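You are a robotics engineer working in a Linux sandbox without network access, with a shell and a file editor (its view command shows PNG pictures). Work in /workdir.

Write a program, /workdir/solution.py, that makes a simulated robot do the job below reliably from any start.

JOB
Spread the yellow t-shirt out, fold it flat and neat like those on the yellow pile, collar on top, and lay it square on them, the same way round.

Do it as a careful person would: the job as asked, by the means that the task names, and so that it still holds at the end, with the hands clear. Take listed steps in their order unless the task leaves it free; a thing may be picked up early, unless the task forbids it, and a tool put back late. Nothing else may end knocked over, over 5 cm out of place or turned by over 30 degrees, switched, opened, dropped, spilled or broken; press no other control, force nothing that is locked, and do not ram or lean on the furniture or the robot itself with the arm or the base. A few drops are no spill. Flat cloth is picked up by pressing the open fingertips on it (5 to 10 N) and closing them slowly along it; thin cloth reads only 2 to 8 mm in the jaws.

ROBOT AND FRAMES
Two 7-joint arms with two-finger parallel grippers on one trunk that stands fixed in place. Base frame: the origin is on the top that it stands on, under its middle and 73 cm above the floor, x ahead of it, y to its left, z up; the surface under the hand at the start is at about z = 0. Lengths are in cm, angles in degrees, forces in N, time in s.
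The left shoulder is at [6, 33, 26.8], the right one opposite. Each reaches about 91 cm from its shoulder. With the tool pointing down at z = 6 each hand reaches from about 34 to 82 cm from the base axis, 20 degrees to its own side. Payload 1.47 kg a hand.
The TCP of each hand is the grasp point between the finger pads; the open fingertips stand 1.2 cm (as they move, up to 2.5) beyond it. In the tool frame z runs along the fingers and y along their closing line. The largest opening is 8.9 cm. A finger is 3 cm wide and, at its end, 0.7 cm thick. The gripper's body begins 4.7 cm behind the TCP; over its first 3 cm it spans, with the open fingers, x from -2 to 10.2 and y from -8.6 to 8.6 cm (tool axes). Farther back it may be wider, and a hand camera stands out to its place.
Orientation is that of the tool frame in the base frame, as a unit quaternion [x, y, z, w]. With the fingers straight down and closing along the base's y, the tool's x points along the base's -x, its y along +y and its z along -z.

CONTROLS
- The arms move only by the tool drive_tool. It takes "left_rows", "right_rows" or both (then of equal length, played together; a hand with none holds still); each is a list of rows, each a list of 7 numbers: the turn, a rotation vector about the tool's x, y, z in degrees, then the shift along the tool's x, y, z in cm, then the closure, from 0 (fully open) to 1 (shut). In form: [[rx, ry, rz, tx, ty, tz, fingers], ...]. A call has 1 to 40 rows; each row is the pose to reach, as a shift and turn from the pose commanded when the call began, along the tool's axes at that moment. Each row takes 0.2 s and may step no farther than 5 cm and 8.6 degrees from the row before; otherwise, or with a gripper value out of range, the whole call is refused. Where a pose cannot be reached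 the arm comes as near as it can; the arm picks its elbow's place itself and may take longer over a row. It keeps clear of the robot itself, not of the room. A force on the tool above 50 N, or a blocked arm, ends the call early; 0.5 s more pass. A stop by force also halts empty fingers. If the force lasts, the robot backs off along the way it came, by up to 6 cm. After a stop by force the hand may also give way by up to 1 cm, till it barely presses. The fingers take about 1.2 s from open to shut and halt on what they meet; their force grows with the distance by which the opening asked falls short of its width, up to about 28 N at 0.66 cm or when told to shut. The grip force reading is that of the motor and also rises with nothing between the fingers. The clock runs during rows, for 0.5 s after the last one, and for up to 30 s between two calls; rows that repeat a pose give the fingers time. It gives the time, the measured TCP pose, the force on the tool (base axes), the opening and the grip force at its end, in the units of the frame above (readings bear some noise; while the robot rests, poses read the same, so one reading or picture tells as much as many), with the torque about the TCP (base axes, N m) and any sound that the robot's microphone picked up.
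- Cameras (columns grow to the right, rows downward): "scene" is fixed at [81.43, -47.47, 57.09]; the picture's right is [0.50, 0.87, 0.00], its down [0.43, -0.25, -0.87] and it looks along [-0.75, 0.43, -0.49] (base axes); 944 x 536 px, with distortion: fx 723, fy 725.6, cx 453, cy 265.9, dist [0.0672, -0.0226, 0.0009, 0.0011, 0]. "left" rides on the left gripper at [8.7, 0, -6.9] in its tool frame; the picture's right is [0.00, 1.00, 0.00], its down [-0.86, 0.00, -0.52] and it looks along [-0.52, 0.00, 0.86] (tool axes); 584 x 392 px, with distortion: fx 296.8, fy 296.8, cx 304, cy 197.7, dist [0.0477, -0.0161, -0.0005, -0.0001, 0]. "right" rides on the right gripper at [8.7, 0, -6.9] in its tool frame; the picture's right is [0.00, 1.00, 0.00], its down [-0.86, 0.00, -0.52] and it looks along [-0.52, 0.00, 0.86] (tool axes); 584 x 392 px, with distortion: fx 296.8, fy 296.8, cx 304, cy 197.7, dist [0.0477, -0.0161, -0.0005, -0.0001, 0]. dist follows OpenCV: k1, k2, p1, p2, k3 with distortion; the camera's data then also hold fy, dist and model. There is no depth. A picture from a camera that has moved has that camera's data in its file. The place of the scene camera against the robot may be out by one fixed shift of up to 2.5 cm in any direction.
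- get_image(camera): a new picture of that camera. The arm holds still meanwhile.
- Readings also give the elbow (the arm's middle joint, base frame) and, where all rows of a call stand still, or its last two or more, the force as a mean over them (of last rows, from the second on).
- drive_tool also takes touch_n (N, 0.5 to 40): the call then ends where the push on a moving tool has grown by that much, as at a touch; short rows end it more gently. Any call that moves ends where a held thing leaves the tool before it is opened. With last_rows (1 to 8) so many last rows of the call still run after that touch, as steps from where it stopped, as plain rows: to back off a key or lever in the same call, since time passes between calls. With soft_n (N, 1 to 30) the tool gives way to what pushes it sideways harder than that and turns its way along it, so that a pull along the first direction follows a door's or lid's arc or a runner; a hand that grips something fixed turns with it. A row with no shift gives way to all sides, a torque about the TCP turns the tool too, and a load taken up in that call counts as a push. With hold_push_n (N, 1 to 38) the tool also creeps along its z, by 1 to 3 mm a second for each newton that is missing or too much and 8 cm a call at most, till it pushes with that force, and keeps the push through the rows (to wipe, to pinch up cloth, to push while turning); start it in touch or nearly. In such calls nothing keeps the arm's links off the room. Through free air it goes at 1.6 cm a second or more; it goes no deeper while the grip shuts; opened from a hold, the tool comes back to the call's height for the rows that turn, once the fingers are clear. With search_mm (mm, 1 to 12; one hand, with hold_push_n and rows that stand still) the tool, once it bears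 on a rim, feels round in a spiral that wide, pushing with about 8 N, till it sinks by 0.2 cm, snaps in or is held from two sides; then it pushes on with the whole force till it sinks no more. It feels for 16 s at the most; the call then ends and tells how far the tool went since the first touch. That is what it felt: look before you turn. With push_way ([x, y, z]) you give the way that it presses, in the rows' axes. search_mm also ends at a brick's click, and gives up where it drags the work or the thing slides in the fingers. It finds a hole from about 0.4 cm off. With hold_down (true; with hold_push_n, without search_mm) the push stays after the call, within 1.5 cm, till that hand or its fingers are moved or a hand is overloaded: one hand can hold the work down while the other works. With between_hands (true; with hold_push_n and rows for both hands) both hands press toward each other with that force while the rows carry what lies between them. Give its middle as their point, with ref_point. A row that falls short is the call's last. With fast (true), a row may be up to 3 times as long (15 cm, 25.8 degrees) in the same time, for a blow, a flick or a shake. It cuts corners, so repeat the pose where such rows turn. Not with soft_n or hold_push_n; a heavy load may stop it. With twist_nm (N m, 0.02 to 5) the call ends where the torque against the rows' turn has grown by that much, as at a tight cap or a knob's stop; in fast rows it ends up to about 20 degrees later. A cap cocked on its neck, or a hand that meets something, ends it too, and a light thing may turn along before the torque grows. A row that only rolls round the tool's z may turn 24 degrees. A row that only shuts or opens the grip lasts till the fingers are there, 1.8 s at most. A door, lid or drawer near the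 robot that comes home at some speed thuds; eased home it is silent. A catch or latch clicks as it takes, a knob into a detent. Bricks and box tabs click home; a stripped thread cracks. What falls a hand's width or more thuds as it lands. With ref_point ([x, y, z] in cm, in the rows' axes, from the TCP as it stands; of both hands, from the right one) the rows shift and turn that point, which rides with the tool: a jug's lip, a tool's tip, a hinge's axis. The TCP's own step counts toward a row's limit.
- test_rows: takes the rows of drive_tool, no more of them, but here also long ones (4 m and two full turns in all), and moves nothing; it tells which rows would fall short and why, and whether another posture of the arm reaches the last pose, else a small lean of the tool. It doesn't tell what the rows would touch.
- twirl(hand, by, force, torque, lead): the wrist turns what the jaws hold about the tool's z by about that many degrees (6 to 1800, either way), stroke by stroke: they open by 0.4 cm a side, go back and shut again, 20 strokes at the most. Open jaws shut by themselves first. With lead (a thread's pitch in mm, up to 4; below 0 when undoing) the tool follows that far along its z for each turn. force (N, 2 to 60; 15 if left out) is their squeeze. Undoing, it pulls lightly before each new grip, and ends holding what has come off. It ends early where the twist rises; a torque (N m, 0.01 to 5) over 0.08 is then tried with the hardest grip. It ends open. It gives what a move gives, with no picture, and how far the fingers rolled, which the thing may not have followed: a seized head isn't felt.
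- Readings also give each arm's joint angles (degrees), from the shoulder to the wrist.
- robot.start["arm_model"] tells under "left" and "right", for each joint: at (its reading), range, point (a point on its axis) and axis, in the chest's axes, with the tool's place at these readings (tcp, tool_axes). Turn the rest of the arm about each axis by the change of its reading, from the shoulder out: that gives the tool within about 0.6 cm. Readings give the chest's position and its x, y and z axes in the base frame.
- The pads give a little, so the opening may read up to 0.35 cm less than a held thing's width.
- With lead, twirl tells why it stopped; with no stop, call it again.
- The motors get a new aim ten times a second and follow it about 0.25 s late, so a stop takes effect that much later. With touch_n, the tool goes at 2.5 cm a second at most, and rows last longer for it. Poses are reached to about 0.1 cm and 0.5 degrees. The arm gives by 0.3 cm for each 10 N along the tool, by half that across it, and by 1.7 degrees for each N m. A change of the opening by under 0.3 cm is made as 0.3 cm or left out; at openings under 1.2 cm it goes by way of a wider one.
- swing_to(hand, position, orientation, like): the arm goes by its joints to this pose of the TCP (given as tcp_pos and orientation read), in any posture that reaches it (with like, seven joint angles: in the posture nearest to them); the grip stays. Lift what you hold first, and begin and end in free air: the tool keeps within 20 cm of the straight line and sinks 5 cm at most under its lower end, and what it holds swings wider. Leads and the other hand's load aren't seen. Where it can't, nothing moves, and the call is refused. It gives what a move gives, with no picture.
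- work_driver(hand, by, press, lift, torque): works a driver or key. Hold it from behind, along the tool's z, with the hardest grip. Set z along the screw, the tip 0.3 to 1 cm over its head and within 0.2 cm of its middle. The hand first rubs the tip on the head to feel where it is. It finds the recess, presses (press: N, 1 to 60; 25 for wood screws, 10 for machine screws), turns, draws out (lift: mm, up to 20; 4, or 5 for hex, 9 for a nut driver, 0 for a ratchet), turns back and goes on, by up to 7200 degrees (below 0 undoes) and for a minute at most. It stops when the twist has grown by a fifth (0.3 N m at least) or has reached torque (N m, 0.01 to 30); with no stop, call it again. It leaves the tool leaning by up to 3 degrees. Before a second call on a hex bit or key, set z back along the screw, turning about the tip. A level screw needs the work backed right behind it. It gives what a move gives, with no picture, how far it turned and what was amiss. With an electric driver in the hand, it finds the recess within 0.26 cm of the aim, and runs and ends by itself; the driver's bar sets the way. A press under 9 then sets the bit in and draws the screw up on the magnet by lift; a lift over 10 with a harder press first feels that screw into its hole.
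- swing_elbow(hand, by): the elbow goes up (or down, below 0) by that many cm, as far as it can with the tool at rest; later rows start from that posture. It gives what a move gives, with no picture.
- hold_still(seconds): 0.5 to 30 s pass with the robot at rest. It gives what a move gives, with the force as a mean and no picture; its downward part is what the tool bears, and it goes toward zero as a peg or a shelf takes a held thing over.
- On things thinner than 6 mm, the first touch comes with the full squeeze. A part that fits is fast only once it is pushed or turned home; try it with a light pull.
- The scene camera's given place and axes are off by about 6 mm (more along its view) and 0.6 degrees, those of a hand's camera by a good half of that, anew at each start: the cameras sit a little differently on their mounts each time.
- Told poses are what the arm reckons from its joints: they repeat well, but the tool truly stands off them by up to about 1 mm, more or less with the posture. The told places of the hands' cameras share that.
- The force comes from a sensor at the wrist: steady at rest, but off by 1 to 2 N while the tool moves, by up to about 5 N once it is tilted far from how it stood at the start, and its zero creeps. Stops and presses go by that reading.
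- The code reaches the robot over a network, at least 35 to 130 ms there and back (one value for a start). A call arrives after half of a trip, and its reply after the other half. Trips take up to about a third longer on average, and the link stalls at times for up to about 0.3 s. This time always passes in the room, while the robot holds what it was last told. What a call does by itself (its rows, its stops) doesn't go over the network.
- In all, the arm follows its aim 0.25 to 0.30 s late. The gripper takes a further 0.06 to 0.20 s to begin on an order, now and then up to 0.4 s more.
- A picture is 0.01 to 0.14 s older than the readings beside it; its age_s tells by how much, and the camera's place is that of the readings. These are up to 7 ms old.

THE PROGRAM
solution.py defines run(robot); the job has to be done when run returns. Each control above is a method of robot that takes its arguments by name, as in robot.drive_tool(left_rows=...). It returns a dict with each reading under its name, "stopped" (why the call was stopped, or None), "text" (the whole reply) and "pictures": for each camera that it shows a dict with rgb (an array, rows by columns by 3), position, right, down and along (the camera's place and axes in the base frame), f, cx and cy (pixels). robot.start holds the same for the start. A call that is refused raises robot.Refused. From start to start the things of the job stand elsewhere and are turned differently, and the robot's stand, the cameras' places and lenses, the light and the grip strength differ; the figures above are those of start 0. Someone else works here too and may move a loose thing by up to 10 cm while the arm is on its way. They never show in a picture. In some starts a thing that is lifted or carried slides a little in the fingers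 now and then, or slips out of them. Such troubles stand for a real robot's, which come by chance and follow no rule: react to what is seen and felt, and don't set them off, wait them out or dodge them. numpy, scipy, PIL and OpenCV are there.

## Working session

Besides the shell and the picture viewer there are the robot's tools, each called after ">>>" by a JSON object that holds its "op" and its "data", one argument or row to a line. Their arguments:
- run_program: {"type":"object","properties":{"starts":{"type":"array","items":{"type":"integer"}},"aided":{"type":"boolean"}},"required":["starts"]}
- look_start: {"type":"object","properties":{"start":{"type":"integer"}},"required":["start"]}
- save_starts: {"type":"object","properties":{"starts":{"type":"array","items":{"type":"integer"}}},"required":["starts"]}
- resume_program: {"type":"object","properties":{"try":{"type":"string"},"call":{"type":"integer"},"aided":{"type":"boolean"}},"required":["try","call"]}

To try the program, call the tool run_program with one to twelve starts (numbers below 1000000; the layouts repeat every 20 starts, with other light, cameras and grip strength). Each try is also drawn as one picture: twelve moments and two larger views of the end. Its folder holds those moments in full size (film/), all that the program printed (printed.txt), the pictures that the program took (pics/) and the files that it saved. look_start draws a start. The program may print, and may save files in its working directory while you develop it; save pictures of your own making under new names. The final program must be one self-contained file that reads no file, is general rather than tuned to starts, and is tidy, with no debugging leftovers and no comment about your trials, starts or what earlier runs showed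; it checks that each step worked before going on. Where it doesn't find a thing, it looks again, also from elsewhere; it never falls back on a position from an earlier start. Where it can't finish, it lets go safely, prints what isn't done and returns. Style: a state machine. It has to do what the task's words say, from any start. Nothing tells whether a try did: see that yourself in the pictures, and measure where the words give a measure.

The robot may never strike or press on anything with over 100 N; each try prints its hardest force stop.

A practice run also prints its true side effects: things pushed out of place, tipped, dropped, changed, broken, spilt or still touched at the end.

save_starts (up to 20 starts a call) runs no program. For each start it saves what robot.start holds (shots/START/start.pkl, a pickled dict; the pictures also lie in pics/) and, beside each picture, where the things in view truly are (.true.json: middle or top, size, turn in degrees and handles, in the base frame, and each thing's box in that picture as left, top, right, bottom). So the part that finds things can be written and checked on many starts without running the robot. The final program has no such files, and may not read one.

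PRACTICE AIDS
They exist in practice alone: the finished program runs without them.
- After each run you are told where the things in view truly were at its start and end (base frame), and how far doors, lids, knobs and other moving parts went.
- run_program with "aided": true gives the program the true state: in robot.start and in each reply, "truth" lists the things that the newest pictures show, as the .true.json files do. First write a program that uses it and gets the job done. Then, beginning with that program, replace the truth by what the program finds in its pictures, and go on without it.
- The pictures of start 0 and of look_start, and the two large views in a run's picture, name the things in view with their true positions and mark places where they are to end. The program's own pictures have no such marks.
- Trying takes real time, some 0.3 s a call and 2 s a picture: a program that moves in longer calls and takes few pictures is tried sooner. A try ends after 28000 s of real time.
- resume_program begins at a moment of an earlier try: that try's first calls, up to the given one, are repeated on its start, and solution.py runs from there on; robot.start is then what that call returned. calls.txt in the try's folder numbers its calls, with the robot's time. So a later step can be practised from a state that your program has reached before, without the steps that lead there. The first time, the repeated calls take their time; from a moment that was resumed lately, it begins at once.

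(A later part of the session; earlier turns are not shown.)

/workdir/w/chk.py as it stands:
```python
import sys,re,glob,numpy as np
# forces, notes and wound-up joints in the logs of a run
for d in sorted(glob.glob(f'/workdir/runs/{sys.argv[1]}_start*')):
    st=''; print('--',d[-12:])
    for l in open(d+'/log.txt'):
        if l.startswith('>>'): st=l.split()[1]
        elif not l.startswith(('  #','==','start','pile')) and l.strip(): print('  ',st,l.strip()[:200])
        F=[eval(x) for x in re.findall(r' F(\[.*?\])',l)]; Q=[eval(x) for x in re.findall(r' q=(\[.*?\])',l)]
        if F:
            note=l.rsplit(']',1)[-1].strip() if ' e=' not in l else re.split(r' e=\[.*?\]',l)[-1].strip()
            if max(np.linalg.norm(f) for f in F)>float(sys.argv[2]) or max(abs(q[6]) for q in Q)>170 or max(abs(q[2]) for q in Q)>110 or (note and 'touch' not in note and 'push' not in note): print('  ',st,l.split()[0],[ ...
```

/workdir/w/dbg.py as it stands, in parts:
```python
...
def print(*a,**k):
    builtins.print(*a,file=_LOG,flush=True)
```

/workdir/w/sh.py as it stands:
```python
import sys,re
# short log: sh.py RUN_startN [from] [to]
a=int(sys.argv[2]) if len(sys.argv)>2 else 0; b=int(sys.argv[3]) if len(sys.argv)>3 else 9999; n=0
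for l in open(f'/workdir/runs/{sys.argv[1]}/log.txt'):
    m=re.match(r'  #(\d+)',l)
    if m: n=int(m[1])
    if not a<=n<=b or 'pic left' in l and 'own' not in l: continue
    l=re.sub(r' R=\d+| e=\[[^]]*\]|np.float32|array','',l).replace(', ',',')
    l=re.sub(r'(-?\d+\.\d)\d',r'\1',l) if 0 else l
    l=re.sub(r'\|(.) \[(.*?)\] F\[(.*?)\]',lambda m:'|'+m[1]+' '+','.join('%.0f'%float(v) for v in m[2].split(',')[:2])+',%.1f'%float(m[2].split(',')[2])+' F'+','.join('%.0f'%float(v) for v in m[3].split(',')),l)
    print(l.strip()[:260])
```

```bash
cd /workdir && python3 w/chk.py 023 22 | cut -c1-330; grep -n "Setback: a move" -B6 runs/023_start4/log.txt | grep -o "#[0-9]*" | head -3
```

```text
-- s/023_start0
   inspect_spread tips [([39.0, -15.0], 0.26), ([20.0, -16.0], 0.35), ([29.0, -31.0], 0.37), ([39.0, -27.0], 0.39), ([20.0, -24.0], 0.39), ([28.0, -8.0], 0.42)]
   lay_diagonal #33 [3, 3] [[12, -22, 12, 103, 4, 99, 114], [-4, -29, 3, 108, 2, 101, -91]] stopped in row 14 (left hand): the force on the tool changed by as much as was asked; the commanded pose now lies on the row's line, as far along as the tool go
   inspect_spread tips [([65.0, -33.0], 0.27), ([68.0, 13.0], 0.3), ([32.0, -18.0], 0.33), ([42.0, -21.0], 0.34), ([39.0, 4.0], 0.36), ([47.0, 10.0], 0.37)]
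   inspect_spread tips [([32.0, -27.0], 0.25), ([58.0, -21.0], 0.29), ([18.0, 2.0], 0.31), ([60.0, 4.0], 0.33), ([19.0, -4.0], 0.42), ([59.0, -15.0], 0.45)]
   inspect_spread tips [([31.0, -29.0], 0.25), ([20.0, 0.0], 0.26), ([56.0, -25.0], 0.32), ([60.0, 4.0], 0.34), ([33.0, 8.0], 0.44), ([58.0, -20.0], 0.45)]
   lay_diagonal #96 [3, 3] [[11, -23, 12, 103, 4, 99, 112], [4, -29, -3, 108, -1, 101, 92]] stopped in row 13 (left hand): the force on the tool changed by as much as was asked; the commanded pose now lies on the row's line, as far along as the tool go
   inspect_spread tips [([63.0, -33.0], 0.29), ([39.0, -9.0], 0.33), ([68.0, 17.0], 0.35), ([58.0, 18.0], 0.38), ([49.0, 10.0], 0.42)]
   inspect_spread fit [43.4 -5.9] 97 share 0.48 up True flaw [0.2, 1.5] foldable True
   inspect_spread fit [45.1 -8.3] 97 share 0.89 up False flaw [0.4, 0.1] foldable True
   pat Done: the folded t-shirt lies on the pile.
-- s/023_start1
   inspect_spread tips [([40.0, -6.0], 0.26), ([23.0, -10.0], 0.29), ([34.0, -22.0], 0.34), ([33.0, 0.0], 0.36), ([28.0, -1.0], 0.36), ([43.0, -17.0], 0.38)]
   lay_diagonal #33 [4, 3] [[4, -34, 13, 111, 7, 102, 107], [10, -37, -5, 113, -3, 104, -85]] stopped in row 14 (left hand): the force on the tool changed by as much as was asked; the commanded pose now lies on the row's line, as far along as the tool go
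   inspect_spread tips [([62.0, -28.0], 0.21), ([61.0, 22.0], 0.29), ([40.0, -18.0], 0.35), ([35.0, 5.0], 0.36), ([60.0, 15.0], 0.38), ([31.0, -17.0], 0.38)]
   inspect_spread fit [ 35.7 -12.5] -179 share 0.36 up False flaw [1.7, 1.9] foldable False
   take_edge #55 [1, 1] [[33, 24, 42, 91, -27, 68, 82], [32, 14, -26, 114, 12, 54, -1]] left hand out of reach, approached as far as the arm can: row 6 (row 6: the arm would meet the other arm; short by 4.6 cm and 2.0 degrees)
   take_edge #57 [0, 1] [[56, 20, 13, 92, -14, 65, 74], [32, 14, -26, 114, 12, 54, -1]] left hand out of reach, approached as far as the arm can: row 1 (row 1: the arm would meet the other arm; short by 4.8 cm and 2.0 degrees)
   take_edge #60 [0, 1] [[58, 29, 13, 83, -14, 66, 75], [-3, 13, 12, 114, 1, 53, 7]] left hand out of reach, approached as far as the arm can: row 2 (row 2: the arm would meet the other arm; short by 4.5 cm and 2.0 degrees)
   take_edge Setback: a move was cut short: out of reach
   inspect_spread fit [ 34.6 -12.1] -173 share 0.35 up False flaw [1.5, 1.9] foldable False
   take_edge #67 [0, 2] [[-74, -46, 121, 78, 36, 73, 53], [-6, 13, 14, 114, 1, 53, 1]] left hand out of reach, approached as far as the arm can: row 7 (row 7: the arm would meet the other arm; short by 7.4 cm and 3.0 degrees)
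   take_edge #68 [1, 1] [[-87, -59, 128, 55, 42, 80, 59], [-6, 13, 14, 114, 1, 53, 1]] 
   take_edge #69 [1, 1] [[-87, -59, 128, 56, 43, 79, 59], [-6, 13, 14, 114, 0, 53, 1]] 
   take_edge #70 [1, 1] [[-87, -59, 128, 56, 42, 79, 59], [-6, 13, 14, 114, 1, 53, 1]] 
   lay_out #77 [3, 3] [[53, 2, -20, 66, 1, 100, -43], [4, 13, 10, 58, -2, 105, 90]] stopped in row 8 (left hand): the force on the tool changed by as much as was asked; the commanded pose now lies on the row's line, as far along as the tool got
   inspect_spread tips [([29.0, -34.0], 0.28), ([58.0, 4.0], 0.31), ([15.0, -8.0], 0.32), ([54.0, -23.0], 0.33), ([54.0, 0.0], 0.41), ([26.0, 1.0], 0.42)]
   inspect_spread fit [ 42.3 -13.6] 106 share 0.4 up True flaw [2.4, 3.4] foldable True
   inspect_spread fit [ 41.3 -15.2] 98 share 0.51 up False flaw [1.4, 2.1] foldable True
   inspect_spread fit [ 40.9 -14.5] 95 share 0.59 up False flaw [1.4, 1.3] foldable True
   stack #180 [7, 49] [[25, 60, 9, 56, -3, 73, 119], [8, 50, 11, 76, -4, 63, 109]] 
   stack #181 [10, 49] [[25, 60, 9, 57, -3, 73, 119], [8, 50, 11, 75, -4, 63, 109]] 
   stack #182 [3, 2] [[25, 60, 9, 57, -2, 73, 119], [8, 51, 11, 75, -4, 63, 108]] stops so far: 1, the hardest at 56 N stopped in row 2 (right hand): the force on the tool passed its limit at 56 N (the readings are from after the stop); the c
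   stack Setback: a move was cut short: stopped in row 2 (right hand): the force on the tool passed its limit at 56 N (the readings are from after the stop); the commanded pose is now the measured one
   recover #183 [0, 4] [[25, 60, 9, 57, -2, 73, 119], [8, 50, 11, 75, -4, 63, 109]] stops so far: 1, the hardest at 56 N
   inspect_spread #184 [0, 1] [[26, 55, 8, 47, -2, 88, 120], [8, 42, 11, 69, -2, 77, 109]] stops so far: 1, the hardest at 56 N
   inspect_spread #185 [0, 1] [[25, -47, 4, 109, -12, 90, 25], [22, -36, 25, 98, -7, 92, 44]] stops so far: 1, the hardest at 56 N
   inspect_spread tips [([67.0, -45.0], 0.05), ([67.0, -33.0], 0.05), ([67.0, -38.0], 0.06), ([67.0, 3.0], 0.08), ([67.0, -20.0], 0.1), ([67.0, -28.0], 0.13)]
   draw_out #188 [0, 1] [[25, -47, 4, 109, -12, 90, 25], [18, -31, -36, 115, -18, 91, 5]] stops so far: 1, the hardest at 56 N
   draw_out #189 [0, 1] [[25, -47, 4, 109, -12, 90, 25], [-50, -24, 13, 115, 5, 88, -18]] stops so far: 1, the hardest at 56 N
   draw_out #190 [2, 1] [[33, 40, 26, 75, -18, 68, 113], [-50, -24, 13, 116, 5, 88, -18]] stops so far: 1, the hardest at 56 N
   draw_out #191 [1, 1] [[34, 47, 23, 81, -20, 56, 115], [-50, -24, 13, 116, 5, 88, -18]] stops so far: 1, the hardest at 56 N
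   draw_out #192 [9, 1] [[34, 49, 22, 81, -20, 53, 116], [-50, -24, 13, 116, 5, 88, -18]] stops so far: 1, the hardest at 56 N
   draw_out #193 [11, 1] [[35, 49, 22, 81, -20, 53, 116], [-50, -24, 13, 115, 5, 88, -18]] stops so far: 1, the hardest at 56 N
   trail_out #194 [1, 1] [[-11, 14, 7, 122, -3, 44, 77], [-50, -24, 13, 116, 5, 88, -18]] stops so far: 1, the hardest at 56 N
   trail_out #195 [0, 1] [[-11, 14, 7, 122, -3, 44, 77], [-27, -71, 46, 131, 41, 76, 7]] stops so far: 1, the hardest at 56 N
   trail_out #196 [0, 1] [[-11, 14, 7, 122, -3, 44, 77], [40, -36, 12, 133, -19, 63, 57]] stops so far: 1, the hardest at 56 N
   trail_out #198 [0, 1] [[-11, 14, 7, 122, -3, 44, 77], [40, -36, 12, 133, -19, 63, 57]] stops so far: 1, the hardest at 56 N
   trail_out #199 [0, 1] [[-11, 9, 7, 119, -2, 53, 76], [40, -36, 12, 133, -19, 63, 57]] stops so far: 1, the hardest at 56 N
   trail_out #200 [0, 1] [[-18, -23, -11, 116, -4, 87, -8], [40, -36, 13, 133, -19, 63, 57]] stops so far: 1, the hardest at 56 N
   trail_out #201 [0, 1] [[-50, -24, 13, 116, 5, 87, -18], [40, -36, 13, 133, -19, 63, 57]] stops so far: 1, the hardest at 56 N
   trail_out #202 [0, 1] [[-50, -24, 13, 116, 5, 87, -18], [38, 38, 14, 76, -9, 67, 141]] stops so far: 1, the hardest at 56 N
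   trail_out #203 [0, 1] [[-50, -24, 13, 116, 5, 87, -18], [38, 45, 12, 81, -10, 55, 141]] stops so far: 1, the hardest at 56 N
   trail_out #204 [0, 5] [[-50, -24, 13, 116, 5, 87, -18], [39, 47, 11, 82, -11, 51, 142]] stops so far: 1, the hardest at 56 N
   trail_out #205 [0, 5] [[-50, -24, 13, 116, 5, 87, -18], [39, 48, 11, 82, -10, 51, 142]] stops so far: 1, the hardest at 56 N
   trail_out #206 [0, 1] [[-50, -24, 13, 116, 5, 87, -18], [5, 14, 1, 122, 0, 44, 86]] stops so far: 1, the hardest at 56 N
   trail_out #207 [0, 0] [[-26, -73, 36, 140, 37, 75, -3], [5, 14, 1, 122, 0, 44, 86]] stops so far: 1, the hardest at 56 N
   trail_out #208 [0, 0] [[25, -51, 12, 142, -8, 63, 37], [5, 14, 1, 122, 0, 44, 86]] stops so far: 1, the hardest at 56 N
   trail_out #210 [1, 1] [[0, -2, 25, 132, 1, 50, 111], [5, 14, 1, 122, 0, 44, 86]] stops so far: 1, the hardest at 56 N
   trail_out #211 [0, 1] [[1, 10, 23, 137, -8, 34, 117], [5, 14, 1, 122, 0, 44, 86]] stops so far: 1, the hardest at 56 N
   trail_out #212 [10, 0] [[2, 16, 21, 137, -12, 29, 120], [5, 14, 1, 122, 0, 44, 86]] stops so far: 1, the hardest at 56 N
   trail_out #213 [11, 1] [[2, 15, 21, 137, -11, 28, 120], [5, 14, 1, 122, 0, 44, 86]] stops so far: 1, the hardest at 56 N
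   lay_diagonal #214 [1, 1] [[4, -29, 21, 106, 10, 101, 114], [4, -36, 4, 112, 2, 104, 98]] stops so far: 1, the hardest at 56 N
   lay_diagonal #215 [4, 3] [[3, -32, 16, 109, 8, 102, 109], [3, -36, 0, 113, 0, 104, 92]] stops so far: 1, the hardest at 56 N stopped in row 13 (left hand): the force on the tool changed by as much as was asked; the commanded pose now lies on the ro
   lay_diagonal #216 [2, 2] [[-2, 26, 18, 114, -12, 42, 112], [0, 22, 3, 119, -2, 39, 95]] stops so far: 1, the hardest at 56 N
   lay_diagonal #217 [0, 1] [[-2, 26, 18, 114, -12, 42, 112], [0, 22, 3, 119, -2, 39, 95]] stops so far: 1, the hardest at 56 N
   lay_diagonal #218 [0, 1] [[-3, 16, 19, 111, -7, 54, 109], [1, 13, 3, 114, -1, 53, 94]] stops so far: 1, the hardest at 56 N
   inspect_spread #219 [0, 1] [[13, -48, 7, 110, -5, 89, 18], [25, -36, 24, 100, -9, 92, 45]] stops so far: 1, the hardest at 56 N
   inspect_spread tips [([56.0, -28.0], 0.21), ([60.0, 22.0], 0.33), ([36.0, -11.0], 0.36), ([48.0, 18.0], 0.39), ([60.0, -25.0], 0.42), ([40.0, 8.0], 0.43)]
   take_tips #222 [0, 1] [[24, 4, -3, 124, 1, 51, -29], [33, -9, 4, 139, 1, 49, 0]] stops so far: 1, the hardest at 56 N
   take_tips #223 [1, 1] [[23, 15, -2, 128, 1, 37, -29], [32, 4, 4, 144, 0, 32, 0]] stops so far: 1, the hardest at 56 N
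   take_tips #224 [5, 7] [[23, 20, -2, 130, 1, 31, -28], [32, 9, 4, 145, -2, 25, 1]] stops so far: 1, the hardest at 56 N
   take_tips #225 [5, 7] [[23, 20, -2, 129, 1, 31, -28], [32, 9, 4, 145, -1, 25, 0]] stops so far: 1, the hardest at 56 N
   lay_out #226 [0, 0] [[26, 7, 5, 60, 0, 102, -31], [20, 16, -6, 54, 1, 101, -104]] stops so far: 1, the hardest at 56 N
   lay_out #227 [2, 1] [[25, 4, 4, 63, 0, 101, -32], [19, 17, -6, 54, 2, 102, -105]] stops so far: 1, the hardest at 56 N
   lay_out #228 [1, 1] [[45, 4, 23, 149, -4, 27, 10], [19, -11, -10, 166, -5, 25, -106]] stops so far: 1, the hardest at 56 N
   lay_out #229 [0, 1] [[45, 3, 23, 149, -3, 28, 10], [19, -12, -10, 166, -5, 26, -106]] stops so far: 1, the hardest at 56 N
   lay_out #230 [0, 1] [[48, 0, 26, 150, 0, 30, 14], [18, -25, -12, 173, -9, 32, -104]] stops so far: 1, the hardest at 56 N
   lay_out #231 [0, 1] [[49, -15, 24, 144, 8, 50, 6], [19, -41, -10, 164, -8, 57, -104]] stops so far: 1, the hardest at 56 N
   inspect_spread #232 [0, 1] [[24, -48, 4, 110, -11, 90, 24], [-16, -52, 33, 99, 19, 95, 20]] stops so far: 1, the hardest at 56 N
   inspect_spread #233 [0, 1] [[24, -48, 4, 110, -11, 90, 24], [48, -32, 13, 99, -20, 95, 55]] stops so far: 1, the hardest at 56 N
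   inspect_spread fit [38.7 -5.4] -172 share 0.48 up True flaw [0.2, 2.3] foldable False
   take_edge #236 [0, 2] [[24, -48, 4, 110, -11, 90, 24], [39, 40, 4, 71, -6, 71, 36]] stops so far: 1, the hardest at 56 N
   take_edge #237 [0, 1] [[29, -19, 18, 149, 11, 47, 47], [39, 40, 4, 72, -6, 70, 36]] stops so far: 1, the hardest at 56 N
   take_edge #238 [0, 1] [[28, -4, 20, 155, 8, 26, 49], [39, 46, 3, 78, -7, 59, 36]] stops so far: 1, the hardest at 56 N
   take_edge #239 [9, 3] [[27, 3, 20, 155, 4, 19, 51], [39, 49, 3, 78, -7, 55, 37]] stops so far: 1, the hardest at 56 N
   take_edge #240 [8, 7] [[27, 3, 20, 155, 4, 19, 51], [39, 49, 3, 78, -7, 55, 37]] stops so far: 1, the hardest at 56 N
   take_edge #241 [7, 7] [[27, 3, 20, 155, 4, 19, 52], [39, 49, 3, 78, -7, 55, 37]] stops so far: 1, the hardest at 56 N
   lay_out #242 [1, 0] [[29, 7, 6, 61, -1, 99, -42], [26, 15, -14, 56, 4, 104, 90]] stops so far: 1, the hardest at 56 N
   lay_out #243 [3, 3] [[27, 2, 5, 67, 0, 97, -45], [23, 16, -14, 55, 5, 104, 88]] stops so far: 1, the hardest at 56 N stopped in row 8 (right hand): the force on the tool changed by as much as was asked; the commanded pose now lies on the ro
   lay_out #244 [2, 2] [[44, 8, 26, 145, -8, 28, -1], [19, -14, -14, 169, -8, 24, 91]] stops so far: 1, the hardest at 56 N
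   lay_out #245 [0, 1] [[43, 7, 26, 144, -6, 30, -2], [19, -15, -14, 169, -8, 26, 91]] stops so far: 1, the hardest at 56 N
   lay_out #246 [1, 1] [[47, 4, 30, 145, -4, 31, 3], [18, -29, -15, 176, -14, 34, 93]] stops so far: 1, the hardest at 56 N
   lay_out #247 [0, 1] [[46, -10, 29, 139, 6, 50, -6], [18, -46, -12, 166, -10, 60, 92]] stops so far: 1, the hardest at 56 N
   inspect_spread #248 [0, 1] [[20, -48, 5, 110, -8, 89, 22], [46, -31, 14, 98, -19, 95, 54]] stops so far: 1, the hardest at 56 N
   inspect_spread fit [35.5 -8.3] 110 share 0.67 up False flaw [0.9, 0.4] foldable True
   take_edge #251 [0, 1] [[40, -2, 42, 131, -3, 51, 14], [21, -56, -12, 171, -11, 60, 88]] stops so far: 1, the hardest at 56 N
   take_edge #252 [0, 1] [[63, -1, 18, 131, -4, 51, 14], [21, -56, -12, 171, -11, 60, 88]] stops so far: 1, the hardest at 56 N
   take_edge #253 [0, 1] [[63, -1, 18, 131, -4, 51, 14], [-2, -56, 12, 171, 13, 61, 69]] stops so far: 1, the hardest at 56 N
   take_edge #254 [1, 0] [[68, 10, 12, 135, -10, 36, 19], [0, -36, 16, 180, 18, 32, 68]] stops so far: 1, the hardest at 56 N
   take_edge #255 [6, 9] [[69, 16, 11, 136, -14, 30, 22], [1, -22, 16, 180, 20, 18, 67]] stops so far: 1, the hardest at 56 N
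   take_edge #256 [6, 8] [[69, 16, 11, 136, -14, 30, 22], [1, -22, 16, 181, 20, 17, 66]] stops so far: 1, the hardest at 56 N
   lay_out #257 [1, 1] [[43, 8, -10, 58, 2, 100, -43], [-3, 16, 26, 56, -8, 104, 97]] stops so far: 1, the hardest at 56 N
   lay_out #258 [1, 1] [[42, 1, -11, 68, 1, 98, -45], [-5, 17, 25, 54, -8, 104, 93]] stops so far: 1, the hardest at 56 N
   lay_out #259 [1, 1] [[60, 5, 10, 147, -2, 28, -5], [-12, -13, 21, 168, 11, 26, 75]] stops so far: 1, the hardest at 56 N
   lay_out #260 [0, 1] [[60, 5, 10, 147, -2, 28, -5], [-12, -14, 21, 167, 11, 26, 75]] stops so far: 1, the hardest at 56 N
   lay_out #261 [0, 1] [[63, 2, 14, 147, -1, 31, 1], [-9, -28, 18, 175, 15, 34, 71]] stops so far: 1, the hardest at 56 N
   lay_out #262 [1, 1] [[68, -12, 8, 142, 2, 49, -3], [-10, -45, 14, 165, 12, 59, 71]] stops so far: 1, the hardest at 56 N
   inspect_spread #263 [1, 1] [[37, -47, 0, 109, -18, 92, 32], [12, -40, 28, 100, -1, 91, 38]] stops so far: 1, the hardest at 56 N
   inspect_spread #264 [0, 1] [[-2, -50, 12, 110, 5, 89, 9], [12, -40, 28, 100, -1, 91, 38]] stops so far: 1, the hardest at 56 N
   inspect_spread fit [42.2 -9.1] 101 share 0.91 up False flaw [0.3, 0.2] foldable True
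   fold_sides #267 [1, 1] [[12, 45, 21, 66, -13, 75, -47], [-8, 24, 18, 98, -8, 64, 92]] stops so far: 1, the hardest at 56 N
   fold_sides #268 [0, 1] [[12, 50, 20, 74, -14, 62, -46], [-6, 31, 16, 104, -11, 50, 94]] stops so far: 1, the hardest at 56 N
   fold_sides #269 [2, 4] [[13, 53, 19, 74, -15, 59, -46], [-6, 35, 15, 104, -12, 46, 94]] stops so far: 1, the hardest at 56 N
< truncated lines 115-300 >
...12]] stops so far: 1, the hardest at 50 N
   fold_in_half #137 [1, 0] [[34, 41, -6, 86, 4, 53, 117], [13, 33, 9, 99, -6, 48, 115]] stops so far: 1, the hardest at 50 N
   fold_in_half #138 [1, 1] [[35, 33, -6, 83, 4, 64, 117], [13, 24, 9, 97, -5, 58, 114]] stops so far: 1, the hardest at 50 N
   inspect_packet #139 [1, 0] [[46, -47, -3, 109, -23, 94, 36], [30, -34, 21, 99, -11, 93, 47]] stops so far: 1, the hardest at 50 N
   inspect_packet #140 [1, 0] [[-4, -50, 12, 110, 6, 89, 8], [30, -34, 21, 99, -11, 93, 47]] stops so far: 1, the hardest at 50 N
   stack #143 [1, 0] [[8, 49, 36, 63, -20, 84, 130], [13, 34, 10, 80, -2, 76, 111]] stops so far: 1, the hardest at 50 N
   stack #144 [1, 0] [[22, 45, 10, 63, -2, 82, 121], [13, 34, 10, 81, -2, 76, 111]] stops so far: 1, the hardest at 50 N
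   stack #145 [1, 0] [[22, 49, 10, 73, -2, 69, 121], [14, 40, 8, 87, -2, 64, 111]] stops so far: 1, the hardest at 50 N
   stack #146 [5, 3] [[22, 52, 9, 73, -2, 66, 121], [14, 43, 8, 88, -2, 59, 110]] stops so far: 1, the hardest at 50 N
   stack #147 [5, 7] [[22, 52, 9, 73, -2, 65, 121], [14, 43, 8, 88, -2, 59, 110]] stops so far: 1, the hardest at 50 N
   stack #148 [8, 9] [[22, 49, 9, 78, -2, 63, 121], [14, 40, 8, 92, -2, 58, 111]] stops so far: 1, the hardest at 50 N
   stack #149 [9, 12] [[22, 49, 9, 77, -2, 64, 121], [14, 40, 8, 93, -2, 58, 111]] stops so far: 1, the hardest at 50 N
   stack #150 [1, 1] [[25, 11, 13, 96, 4, 81, 128], [15, 0, 11, 109, 4, 80, 114]] stops so far: 1, the hardest at 50 N
   stack #151 [1, 1] [[17, -50, 0, 152, 14, 110, 113], [34, 7, 30, 107, 26, 86, 143]] stops so far: 1, the hardest at 50 N
   stack #152 [1, 1] [[13, -6, -2, 149, 9, 66, 100], [35, 34, 21, 97, 11, 71, 134]] stops so far: 1, the hardest at 50 N
   stack #153 [1, 1] [[13, -6, -2, 149, 9, 67, 100], [35, 34, 21, 97, 11, 72, 134]] stops so far: 1, the hardest at 50 N
   stack #154 [1, 0] [[12, -30, 3, 164, 2, 47, 109], [44, 19, 16, 111, -6, 50, 147]] stops so far: 1, the hardest at 50 N
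   stack #155 [1, 1] [[12, -39, 3, 159, 2, 60, 108], [44, 14, 16, 109, -4, 58, 146]] stops so far: 1, the hardest at 50 N
   inspect_pile #156 [1, 0] [[40, -48, -1, 109, -20, 93, 33], [50, -31, 12, 99, -21, 96, 56]] stops so far: 1, the hardest at 50 N
   inspect_pile #157 [1, 0] [[-4, -51, 12, 110, 6, 89, 8], [50, -31, 12, 98, -21, 96, 56]] stops so far: 1, the hardest at 50 N
   pat #160 [1, 0] [[-12, -24, -16, 116, -6, 88, -6], [50, -31, 12, 98, -21, 96, 56]] stops so far: 1, the hardest at 50 N
   pat #161 [1, 0] [[-50, -24, 13, 116, 6, 88, -18], [50, -31, 12, 98, -21, 96, 56]] stops so far: 1, the hardest at 50 N
   pat #162 [1, 0] [[-50, -24, 13, 116, 6, 88, -18], [75, -30, -31, 157, -19, 52, -30]] stops so far: 1, the hardest at 50 N
   pat #163 [1, 1] [[-50, -24, 13, 116, 6, 88, -18], [33, -27, 12, 157, 7, 49, -51]] stops so far: 1, the hardest at 50 N
   pat #164 [1, 0] [[-50, -24, 13, 116, 6, 88, -18], [90, -38, -70, 167, 92, 35, -158]] stops so far: 1, the hardest at 50 N
   pat #166 [1, 1] [[-50, -24, 13, 116, 6, 88, -18], [32, -33, 11, 151, 7, 62, -51]] stops so far: 1, the hardest at 50 N
   pat #167 [1, 0] [[-50, -24, 13, 116, 6, 88, -18], [-14, -24, -14, 116, -6, 87, -6]] stops so far: 1, the hardest at 50 N
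   pat #168 [1, 0] [[-50, -24, 13, 116, 6, 88, -18], [-49, -24, 13, 116, 5, 87, -18]] stops so far: 1, the hardest at 50 N
   pat #170 [1, 0] [[-21, -79, 24, 166, 17, 95, 58], [-49, -24, 13, 116, 5, 87, -18]] left hand out of reach, approached as far as the arm can: row 8 (row 8: the arm would meet the robot's body; short by 4.3 cm and 7.0 degrees) stops so far: 1, t
   pat pat trouble a move was cut short: out of reach
   pat Not done: the t-shirt does not lie square on the pile.
-- s/023_start7
   inspect_spread tips [([45.0, -13.0], 0.27), ([27.0, -17.0], 0.36), ([38.0, -30.0], 0.38), ([47.0, -26.0], 0.38), ([29.0, -24.0], 0.4), ([35.0, -8.0], 0.42)]
   draw_out #7 [1, 1] [[-86, -43, 122, 89, 38, 70, 49], [-49, -24, 13, 116, 5, 87, -18]] 
   lay_diagonal #33 [3, 3] [[10, -23, 12, 103, 5, 100, 112], [-3, -29, 1, 108, 1, 101, -92]] stopped in row 15 (right hand): the force on the tool changed by as much as was asked; the commanded pose now lies on the row's line, as far along as the tool g
   inspect_spread tips [([64.0, 23.0], 0.26), ([66.0, -27.0], 0.31), ([44.0, -18.0], 0.35), ([64.0, 15.0], 0.36), ([34.0, -17.0], 0.36), ([37.0, 5.0], 0.36)]
   inspect_spread fit [41.7 -3.2] -116 share 0.36 up False flaw [2.5, 4.8] foldable False
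   lay_out #61 [3, 3] [[39, 10, -7, 60, 2, 88, 138], [13, 13, 2, 58, 0, 105, -90]] stopped in row 5 (left hand): the force on the tool changed by as much as was asked; the commanded pose now lies on the row's line, as far along as the tool got
   lay_out #64 [1, 1] [[57, 0, 11, 149, 0, 30, 174], [23, -31, 8, 176, 7, 36, -81]] 
   lay_out #65 [0, 1] [[59, -13, 8, 143, 2, 50, 171], [22, -50, 6, 168, 5, 61, -81]] 
   inspect_spread tips [([65.0, -21.0], 0.32), ([60.0, -14.0], 0.32), ([20.0, 2.0], 0.33), ([26.0, -24.0], 0.38), ([53.0, 0.0], 0.4), ([45.0, 6.0], 0.41)]
   inspect_spread fit [ 40.  -11.5] 9 share 0.61 up True flaw [0.6, 2.8] foldable False
   inspect_spread fit [43.3 -8.6] 96 share 0.87 up True flaw [0.6, 0.6] foldable True
   inspect_spread fit [42.4 -8.7] 98 share 0.93 up False flaw [0.4, 0.4] foldable True
   pat Done: the folded t-shirt lies on the pile.
-- s/023_start8
   inspect_spread tips [([42.0, -12.0], 0.27), ([44.0, -24.0], 0.37), ([34.0, -29.0], 0.38), ([24.0, -15.0], 0.39), ([24.0, -22.0], 0.41), ([32.0, -6.0], 0.42)]
   lay_diagonal #33 [3, 3] [[13, -22, 12, 102, 5, 99, 114], [-1, -30, 2, 109, 1, 101, -90]] stopped in row 16 (left hand): the force on the tool changed by as much as was asked; the commanded pose now lies on the row's line, as far along as the tool go
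   inspect_spread fit [55.2 -9.3] 139 share 0.6 up False flaw [0.3, 5.4] foldable False
   inspect_spread fit [ 41.6 -16.2] 99 share 0.79 up False flaw [0.1, 1.0] foldable True
   inspect_spread fit [ 41.2 -15.8] 100 share 0.82 up False flaw [0.1, 0.9] foldable True
   stack #115 [0, 0] [[27, 72, 9, 26, 8, 80, 99], [0, 40, 11, 82, -2, 68, 119]] left hand out of reach, approached as far as the arm can: row 2 (row 2: the arm is stretched; short by 2.2 cm and 5.0 degrees)
   stack Setback: a move was cut short: out of reach
   inspect_spread tips [([50.0, -2.0], 0.32), ([45.0, -18.0], 0.32), ([65.0, -25.0], 0.33), ([68.0, -8.0], 0.34), ([67.0, -14.0], 0.48)]
   lay_diagonal #148 [3, 3] [[33, -21, -1, 102, 0, 99, -58], [3, -30, 1, 109, 0, 100, 93]] stopped in row 15 (left hand): the force on the tool changed by as much as was asked; the commanded pose now lies on the row's line, as far along as the tool go
   inspect_spread tips [([64.0, -32.0], 0.27), ([40.0, -7.0], 0.3), ([62.0, 17.0], 0.31), ([51.0, -23.0], 0.36), ([53.0, 6.0], 0.44), ([65.0, 4.0], 0.47)]
   inspect_spread tips [([16.0, -10.0], 0.23), ([28.0, -38.0], 0.25), ([62.0, -3.0], 0.29), ([54.0, -30.0], 0.3), ([59.0, -8.0], 0.46), ([20.0, -16.0], 0.48)]
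   inspect_spread tips [([15.0, -10.0], 0.23), ([30.0, -38.0], 0.27), ([57.0, -34.0], 0.3), ([62.0, -6.0], 0.33), ([20.0, -16.0], 0.42), ([56.0, -21.0], 0.47)]
   lay_diagonal #205 [3, 4] [[16, -30, -7, 108, -4, 101, -80], [15, -26, 3, 106, 1, 100, 108]] stopped in row 13 (left hand): the force on the tool changed by as much as was asked; the commanded pose now lies on the row's line, as far along as the tool go
   inspect_spread tips [([66.0, -36.0], 0.24), ([65.0, 18.0], 0.29), ([35.0, -22.0], 0.34), ([45.0, 9.0], 0.36), ([45.0, -23.0], 0.36), ([66.0, 9.0], 0.37)]
   inspect_spread fit [ 35.8 -19.1] 176 share 0.45 up True flaw [1.6, 1.6] foldable False
   take_edge #228 [3, 1] [[18, 11, 28, 142, -5, 26, 45], [20, 36, 11, 100, -13, 48, 42]] stops so far: 1, the hardest at 50 N stopped in row 3 (left hand): the force on the tool passed its limit at 50 N (the readings are from after the stop); the co
   take_edge Setback: a move was cut short: stopped in row 3 (left hand): the force on the tool passed its limit at 50 N (the readings are from after the stop); the commanded pose is now the measured one
   recover #229 [2, 1] [[18, 12, 27, 141, -5, 26, 45], [20, 36, 11, 100, -13, 48, 42]] stops so far: 1, the hardest at 50 N
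   inspect_spread #230 [0, 1] [[16, -6, 30, 137, 8, 46, 36], [19, 26, 12, 95, -10, 62, 39]] stops so far: 1, the hardest at 50 N
   inspect_spread #231 [0, 1] [[11, -49, 8, 110, -3, 89, 17], [24, -35, 24, 99, -9, 92, 45]] stops so far: 1, the hardest at 50 N
   inspect_spread fit [ 35.8 -19.2] 176 share 0.45 up True flaw [1.6, 1.6] foldable False
   take_edge #234 [0, 2] [[14, -6, 32, 136, 8, 47, 36], [18, 27, 14, 94, -11, 63, 40]] stops so far: 1, the hardest at 50 N
   take_edge #235 [1, 1] [[33, -5, 13, 136, 6, 47, 38], [18, 26, 14, 94, -11, 63, 40]] stops so far: 1, the hardest at 50 N
   take_edge #236 [0, 1] [[33, 7, 14, 141, 2, 29, 40], [18, 34, 13, 100, -13, 50, 41]] stops so far: 1, the hardest at 50 N
   take_edge #237 [6, 4] [[33, 13, 13, 141, 0, 23, 42], [19, 37, 11, 100, -14, 47, 42]] stops so far: 1, the hardest at 50 N
   take_edge #238 [7, 5] [[34, 13, 13, 141, 0, 23, 43], [19, 37, 11, 100, -14, 46, 43]] stops so far: 1, the hardest at 50 N
   lay_out #239 [0, 1] [[32, 11, 13, 59, -3, 89, -37], [7, 15, -1, 54, 1, 111, 88]] stops so far: 1, the hardest at 50 N
   lay_out #240 [1, 1] [[29, 2, 11, 70, 0, 86, -41], [4, 18, -2, 50, 1, 113, 83]] stops so far: 1, the hardest at 50 N
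   lay_out #241 [1, 0] [[52, 15, 21, 135, -11, 32, 1], [-4, -18, -9, 172, -7, 25, 75]] stops so far: 1, the hardest at 50 N
   lay_out #242 [0, 1] [[52, 15, 21, 135, -10, 32, 0], [-4, -19, -9, 172, -7, 26, 75]] stops so far: 1, the hardest at 50 N
   lay_out #243 [0, 1] [[55, 12, 24, 135, -8, 34, 4], [-8, -32, -10, 177, -9, 37, 72]] stops so far: 1, the hardest at 50 N
   lay_out #244 [1, 1] [[52, -1, 26, 130, 0, 50, -3], [-6, -50, -8, 168, -7, 62, 73]] stops so far: 1, the hardest at 50 N
   inspect_spread #245 [0, 1] [[25, -48, 4, 110, -12, 90, 25], [24, -36, 24, 99, -8, 92, 44]] stops so far: 1, the hardest at 50 N
   inspect_spread fit [ 40.5 -17.5] 97 share 0.94 up False flaw [0.2, 0.3] foldable True
   fold_sides #248 [0, 1] [[33, 49, 2, 56, 1, 76, -50], [-1, 16, -2, 109, 0, 59, 81]] stops so far: 1, the hardest at 50 N
   fold_sides #249 [0, 1] [[32, 56, 2, 61, 1, 67, -50], [-1, 25, -2, 113, 0, 46, 81]] stops so far: 1, the hardest at 50 N
   fold_sides #250 [3, 5] [[32, 59, 2, 59, 0, 65, -50], [-1, 28, -2, 114, 0, 42, 80]] stops so far: 1, the hardest at 50 N
   fold_sides #251 [6, 6] [[32, 60, 2, 59, 0, 65, -50], [-1, 28, -2, 114, 0, 42, 80]] stops so far: 1, the hardest at 50 N
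   fold_sides #252 [7, 8] [[32, 59, 2, 59, 0, 64, -50], [-1, 28, -2, 114, 0, 42, 81]] stops so far: 1, the hardest at 50 N
   fold_sides #253 [1, 1] [[59, 23, -1, 124, -20, 30, -8], [-6, 7, 1, 151, 14, 10, 65]] stops so far: 1, the hardest at 50 N
   fold_sides #254 [0, 1] [[59, 22, -1, 124, -20, 31, -8], [-6, 7, 1, 151, 14, 11, 65]] stops so far: 1, the hardest at 50 N
   fold_sides #255 [1, 1] [[51, 18, 9, 125, -5, 37, -20], [-2, -1, -5, 151, 0, 30, 76]] stops so far: 1, the hardest at 50 N
   fold_sides #256 [1, 1] [[49, 8, 10, 120, -2, 52, -23], [-3, -13, -4, 144, -1, 50, 77]] stops so far: 1, the hardest at 50 N
   fold_sides #257 [1, 1] [[60, 0, 20, 129, -5, 50, 0], [-8, -55, -9, 171, -6, 60, 73]] stops so far: 1, the hardest at 50 N
   fold_sides #258 [0, 1] [[60, 1, 20, 129, -5, 50, -1], [-27, -55, 12, 171, 13, 61, 57]] stops so far: 1, the hardest at 50 N
   fold_sides #259 [1, 1] [[60, 12, 19, 134, -14, 35, 6], [-24, -34, 15, 179, 18, 32, 56]] stops so far: 1, the hardest at 50 N
   fold_sides #260 [4, 8] [[64, 17, 14, 134, -16, 30, 8], [-23, -22, 15, 180, 21, 18, 55]] stops so far: 1, the hardest at 50 N
   fold_sides #261 [7, 8] [[64, 17, 14, 134, -16, 30, 7], [-23, -22, 15, 180, 21, 18, 55]] stops so far: 1, the hardest at 50 N
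   fold_sides #262 [8, 6] [[64, 17, 14, 134, -16, 29, 8], [-22, -22, 15, 180, 21, 17, 55]] stops so far: 1, the hardest at 50 N
   fold_sides #263 [1, 1] [[36, 36, 9, 100, 5, 53, -44], [-33, 4, 26, 147, -7, 41, 83]] stops so far: 1, the hardest at 50 N
   fold_sides #264 [1, 1] [[36, 35, 9, 100, 5, 53, -43], [-33, 4, 26, 147, -7, 42, 83]] stops so far: 1, the hardest at 50 N
   fold_sides #265 [0, 1] [[39, 33, 5, 100, -3, 47, -39], [-32, 0, 27, 148, -1, 31, 78]] stops so far: 1, the hardest at 50 N
   fold_sides #266 [1, 1] [[38, 24, 6, 97, -3, 59, -38], [-31, -15, 24, 144, 8, 50, 71]] stops so far: 1, the hardest at 50 N
   inspect_strip #267 [0, 1] [[25, -48, 3, 110, -11, 90, 25], [0, -44, 32, 99, 7, 92, 31]] stops so far: 1, the hardest at 50 N
   inspect_strip #268 [0, 1] [[25, -48, 3, 110, -12, 90, 25], [48, -31, 13, 98, -20, 96, 55]] stops so far: 1, the hardest at 50 N
   turn_strip #271 [1, 1] [[49, 5, 5, 124, 0, 51, -32], [24, -3, -24, 133, -2, 50, 87]] stops so far: 1, the hardest at 50 N
   turn_strip #272 [1, 1] [[49, 5, 5, 124, 0, 51, -32], [-11, -3, 11, 133, 0, 50, 86]] stops so far: 1, the hardest at 50 N
   turn_strip #273 [1, 2] [[48, 19, 5, 129, -3, 32, -30], [-10, 13, 9, 138, -5, 28, 90]] stops so far: 1, the hardest at 50 N
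   turn_strip #274 [3, 3] [[70, 26, -4, 119, 3, 36, 55], [9, 40, 23, 98, -20, 46, 49]] stops so far: 1, the hardest at 50 N
   turn_strip #275 [0, 1] [[70, 13, -4, 115, 1, 53, 56], [7, 30, 27, 93, -14, 61, 46]] stops so far: 1, the hardest at 50 N
   inspect_strip #276 [0, 1] [[60, -49, -7, 108, -30, 99, 44], [7, 30, 26, 93, -14, 61, 46]] stops so far: 1, the hardest at 50 N
   inspect_strip #277 [0, 1] [[60, -48, -7, 108, -30, 99, 44], [10, -40, 29, 100, 0, 91, 38]] stops so far: 1, the hardest at 50 N
   inspect_strip #278 [0, 1] [[-3, -51, 12, 110, 5, 89, 9], [10, -40, 29, 99, 0, 92, 38]] stops so far: 1, the hardest at 50 N
   inspect_strip #279 [0, 1] [[-3, -51, 12, 110, 5, 89, 9], [48, -31, 13, 98, -20, 96, 56]] stops so far: 1, the hardest at 50 N
   give_up #282 [0, 1] [[-3, -51, 12, 110, 5, 89, 9], [48, -31, 14, 98, -20, 95, 56]] stops so far: 1, the hardest at 50 N
   give_up #283 [0, 1] [[-3, -51, 12, 110, 5, 89, 9], [47, -31, 13, 98, -20, 96, 55]] stops so far: 1, the hardest at 50 N
   give_up Not done: the t-shirt is not folded.
-- s/023_start9
   inspect_spread tips [([44.0, -15.0], 0.27), ([26.0, -18.0], 0.36), ([46.0, -28.0], 0.38), ([36.0, -32.0], 0.39), ([27.0, -26.0], 0.4), ([38.0, -10.0], 0.42)]
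   inspect_spread tips [([62.0, 22.0], 0.26), ([68.0, -29.0], 0.28), ([64.0, 12.0], 0.34), ([35.0, -20.0], 0.35), ([38.0, 3.0], 0.36), ([44.0, -20.0], 0.36)]
   inspect_spread fit [ 38.5 -15.3] 180 share 0.39 up False flaw [1.5, 1.8] foldable False
   inspect_spread fit [ 40.2 -14.4] 108 share 0.79 up True flaw [0.5, 0.3] foldable True
   inspect_spread fit [ 43.8 -13.1] 105 share 0.8 up False flaw [0.2, 0.6] foldable True
   pat Not done: the t-shirt does not lie square on the pile.
#57
#58
#59
```

```bash
cd /workdir && cat > w/chk.py <<'E'
import sys,re,glob,numpy as np
# large forces and notes in the logs of a run
for d in sorted(glob.glob(f'/workdir/runs/{sys.argv[1]}_start*')):
    st=''
    for l in open(d+'/log.txt'):
        if l.startswith('>>'): st=l.split()[1]
        F=[eval(x) for x in re.findall(r' F(\[.*?\])',l)]
        if F:
            note=re.sub(r'stops so far: \d+, the hardest at \d+ N','',re.split(r' e=\[.*?\]',l)[-1]).strip()
            if 'as much as was asked' in note or 'push' in note: note=''
            if max(np.linalg.norm(f) for f in F)>float(sys.argv[2]) or note: print(d.split('start')[1],st,l.split()[0],[round(float(np.linalg.norm(f))) for f in F],re.sub(r'approached as far as the arm can: |\(the readings.*','',note)[:110])
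E
python3 w/chk.py 023 20; sed -i "s/    print(l.strip()\[:260\])/    print(re.sub(r'stops so far: \\\\d+,the hardest at \\\\d+ N','',l.strip())[:230])/" w/sh.py; python3 w/sh.py 023_start4 54 58;  python3 w/sh.py 023_start8 226 228; python3 w/sh.py 023_start1 176 182
```

```text
1 take_edge #55 [1, 1] left hand out of reach, row 6 (row 6: the arm would meet the other arm; short by 4.6 cm and 2.0 degrees)
1 take_edge #57 [0, 1] left hand out of reach, row 1 (row 1: the arm would meet the other arm; short by 4.8 cm and 2.0 degrees)
1 take_edge #60 [0, 1] left hand out of reach, row 2 (row 2: the arm would meet the other arm; short by 4.5 cm and 2.0 degrees)
1 take_edge #67 [0, 2] left hand out of reach, row 7 (row 7: the arm would meet the other arm; short by 7.4 cm and 3.0 degrees)
1 stack #180 [7, 49] 
1 stack #181 [10, 49] 
1 stack #182 [3, 2] stopped in row 2 (right hand): the force on the tool passed its limit at 56 N 
12 take_edge #70 [0, 0] left hand out of reach, row 7 (row 7: the arm would meet the other arm; short by 8.5 cm and 4.0 degrees)
14 take_edge #56 [0, 2] right hand out of reach, row 4 (row 4: the arm would meet the other arm; short by 1.0 cm and 1.0 degrees)
14 take_edge #58 [1, 1] right hand out of reach, row 1 (row 1: the arm would meet the other arm; short by 3.5 cm and 3.0 degrees)
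17 take_edge #55 [1, 0] left hand out of reach, row 6 (row 6: the arm would meet the other arm; short by 1.2 cm and 1.0 degrees)
17 take_edge #56 [0, 0] left hand out of reach, row 1 (row 1: the arm would meet the other arm; short by 3.5 cm and 1.0 degrees)
4 take_edge #61 [3, 2] stopped in row 3 (left hand): the force on the tool passed its limit at 50 N 
4 pat #170 [1, 0] left hand out of reach, row 8 (row 8: the arm would meet the robot's body; short by 4.3 cm and 7.0 degrees)
8 stack #115 [0, 0] left hand out of reach, row 2 (row 2: the arm is stretched; short by 2.2 cm and 5.0 degrees)
8 take_edge #228 [3, 1] stopped in row 3 (left hand): the force on the tool passed its limit at 50 N 
#54 swing0 t=127.8 |l 31,24,55.6 F-0,1,-0 w8.84 q=[10,-49,8,110,-2,89,16] |r 27,-8,55.6 F0,0,0 w8.88 q=[47,-31,13,98,-20,96,55]
#55 pic left own [[52.8,-0.2,0.2],[57.9,-23.8,0.3],[26.6,-35.8,0.1],[31.2,-0.6,0.1]] neck [15.2,-13.4,0.5] open 0.74 top 3.6
#56 pic right own [[52.8,-0.2,0.2],[57.9,-23.8,0.3],[26.6,-35.8,0.1],[31.2,-0.6,0.1]] neck [15.2,-13.4,0.5] open 0.74 top 3.6
== area 0.77 pile [22.9 15.8] -10
fit [ 35.2 -11.6] -173 share 0.45 up False flaw [0.4,2.3] foldable False

>> take_edge t=128
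#57 drive5 t=139.9 |l 31,24,55.6 F-0,1,-0 w8.84 q=[10,-49,8,110,-2,89,16] |r 51,1,15.7 F1,1,1 w3.4 q=[38,23,0,98,-4,61,33]
#58 drive5 t=141.7 |l 29,3,15.5 F-1,0,-0 w3.4 q=[10,-17,41,144,18,47,45] |r 51,1,15.4 F0,0,0 w3.4 q=[38,23,0,99,-4,60,33]
#226 drive5 t=569.2 |l 35,2,15.3 F0,-0,-0 w3.44 q=[16,-6,29,136,7,47,36] |r 57,-6,15.2 F-0,1,-1 w3.37 q=[19,26,13,94,-10,63,39]
#227 drive2 t=570.4 |l 35,2,6.0 F0,-0,0 w3.44 q=[17,8,29,141,-2,29,43] |r 57,-6,6.0 F-0,1,-1 w3.37 q=[20,34,11,100,-13,50,42]
#228 drive3 t=571.5 |l 35,2,3.9 F-0,0,3 w3.44 q=[18,11,28,142,-5,26,45] |r 57,-6,3.6 F-1,0,-1 w3.37 q=[20,36,11,100,-13,48,42]  stopped in row 3 (left hand): the force on the tool passed its limit at 50 N (the readings are from af
Setback: a move was cut short: stopped in row 3 (left hand): the force on the tool passed its limit at 50 N (the readings are from after the stop); the commanded pose is now the measured one
>> recover t=572
#176 swing0 t=438.9 |l 63,-1,15.6 F0,-0,0 w4.49 q=[23,50,11,55,-3,79,119] |r 66,-15,15.2 F-1,-0,0 w4.49 q=[9,45,12,63,-5,83,111]
#177 drive3 t=440.4 |l 63,-1,6.0 F0,-0,0 w4.44 q=[25,63,9,47,-3,80,118] |r 65,-15,6.0 F-1,-1,0 w4.49 q=[9,49,11,72,-5,70,111]
#178 drive3 t=441.6 |l 63,-1,2.8 F-1,0,4 w4.49 q=[25,66,9,47,-3,77,118] |r 65,-15,2.7 F-0,-0,3 w4.51 q=[9,52,10,73,-5,66,111]
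#179 drive2 t=442.6 |l 63,-1,2.8 F-1,-0,5 w4.49 q=[25,66,9,47,-3,77,118] |r 65,-15,2.6 F-0,-1,5 w4.56 q=[9,52,10,72,-5,67,110]
#180 drive4 t=444.5 |l 62,-1,3.0 F1,-0,7 w1.44 q=[25,60,9,56,-3,73,119] |r 66,-15,2.6 F46,6,-16 w3.84 q=[8,50,11,76,-4,63,109]
#181 drive1 t=450.1 |l 62,-1,3.2 F-0,1,10 w0.72 q=[25,60,9,57,-3,73,119] |r 66,-15,2.6 F46,6,-16 w3.84 q=[8,50,11,75,-4,63,109]
#182 drive13 t=450.9 |l 62,-1,3.4 F-0,1,3 w0.6 q=[25,60,9,57,-2,73,119] |r 66,-15,2.7 F-0,-0,2 w4.68 q=[8,51,11,75,-4,63,108]  stopped in row 2 (right hand): the force on the tool passed its limit at 56 N (the readings are from af
Setback: a move was cut short: stopped in row 2 (right hand): the force on the tool passed its limit at 56 N (the readings are from after the stop); the commanded pose is now the measured one
>> recover t=451
```

```bash
cd /workdir && grep -o "^>> [a-z_]* t=[0-9]*\|pile \[.*\] -\?[0-9]*" runs/023_start4/log.txt | tr '\n' ' '; cd w; BOX=5,70,-44,36 python3 sq.py 023 4 4
```

```text
>> inspect_spread t=0 pile [22.8 15.9] -10 >> draw_out t=5 >> trail_out t=23 >> trail_out t=48 >> lay_diagonal t=68 >> inspect_spread t=84 pile [22.9 15.8] -9 >> take_tips t=90 >> lay_out t=108 >> inspect_spread t=123 pile [22.9 15.8] -10 >> take_edge t=128 >> recover t=146 >> inspect_spread t=147 pile [21.7 18. ] 6 >> take_edge t=154 >> lay_out t=177 >> inspect_spread t=194 pile [21.6 18. ] 6 >> take_edge t=198 >> lay_out t=218 >> inspect_spread t=234 pile [21.8 18. ] 6 >> fold_sides t=236 >> inspect_strip t=272 pile [21.6 18. ] 6 >> turn_strip t=274 >> inspect_strip t=292 pile [21.7 18. ] 6 >> fold_in_half t=301 >> inspect_packet t=326 pile [21.7 18. ] 6 >> stack t=331 >> inspect_pile t=362 pile [21.7 18. ] 6 
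```

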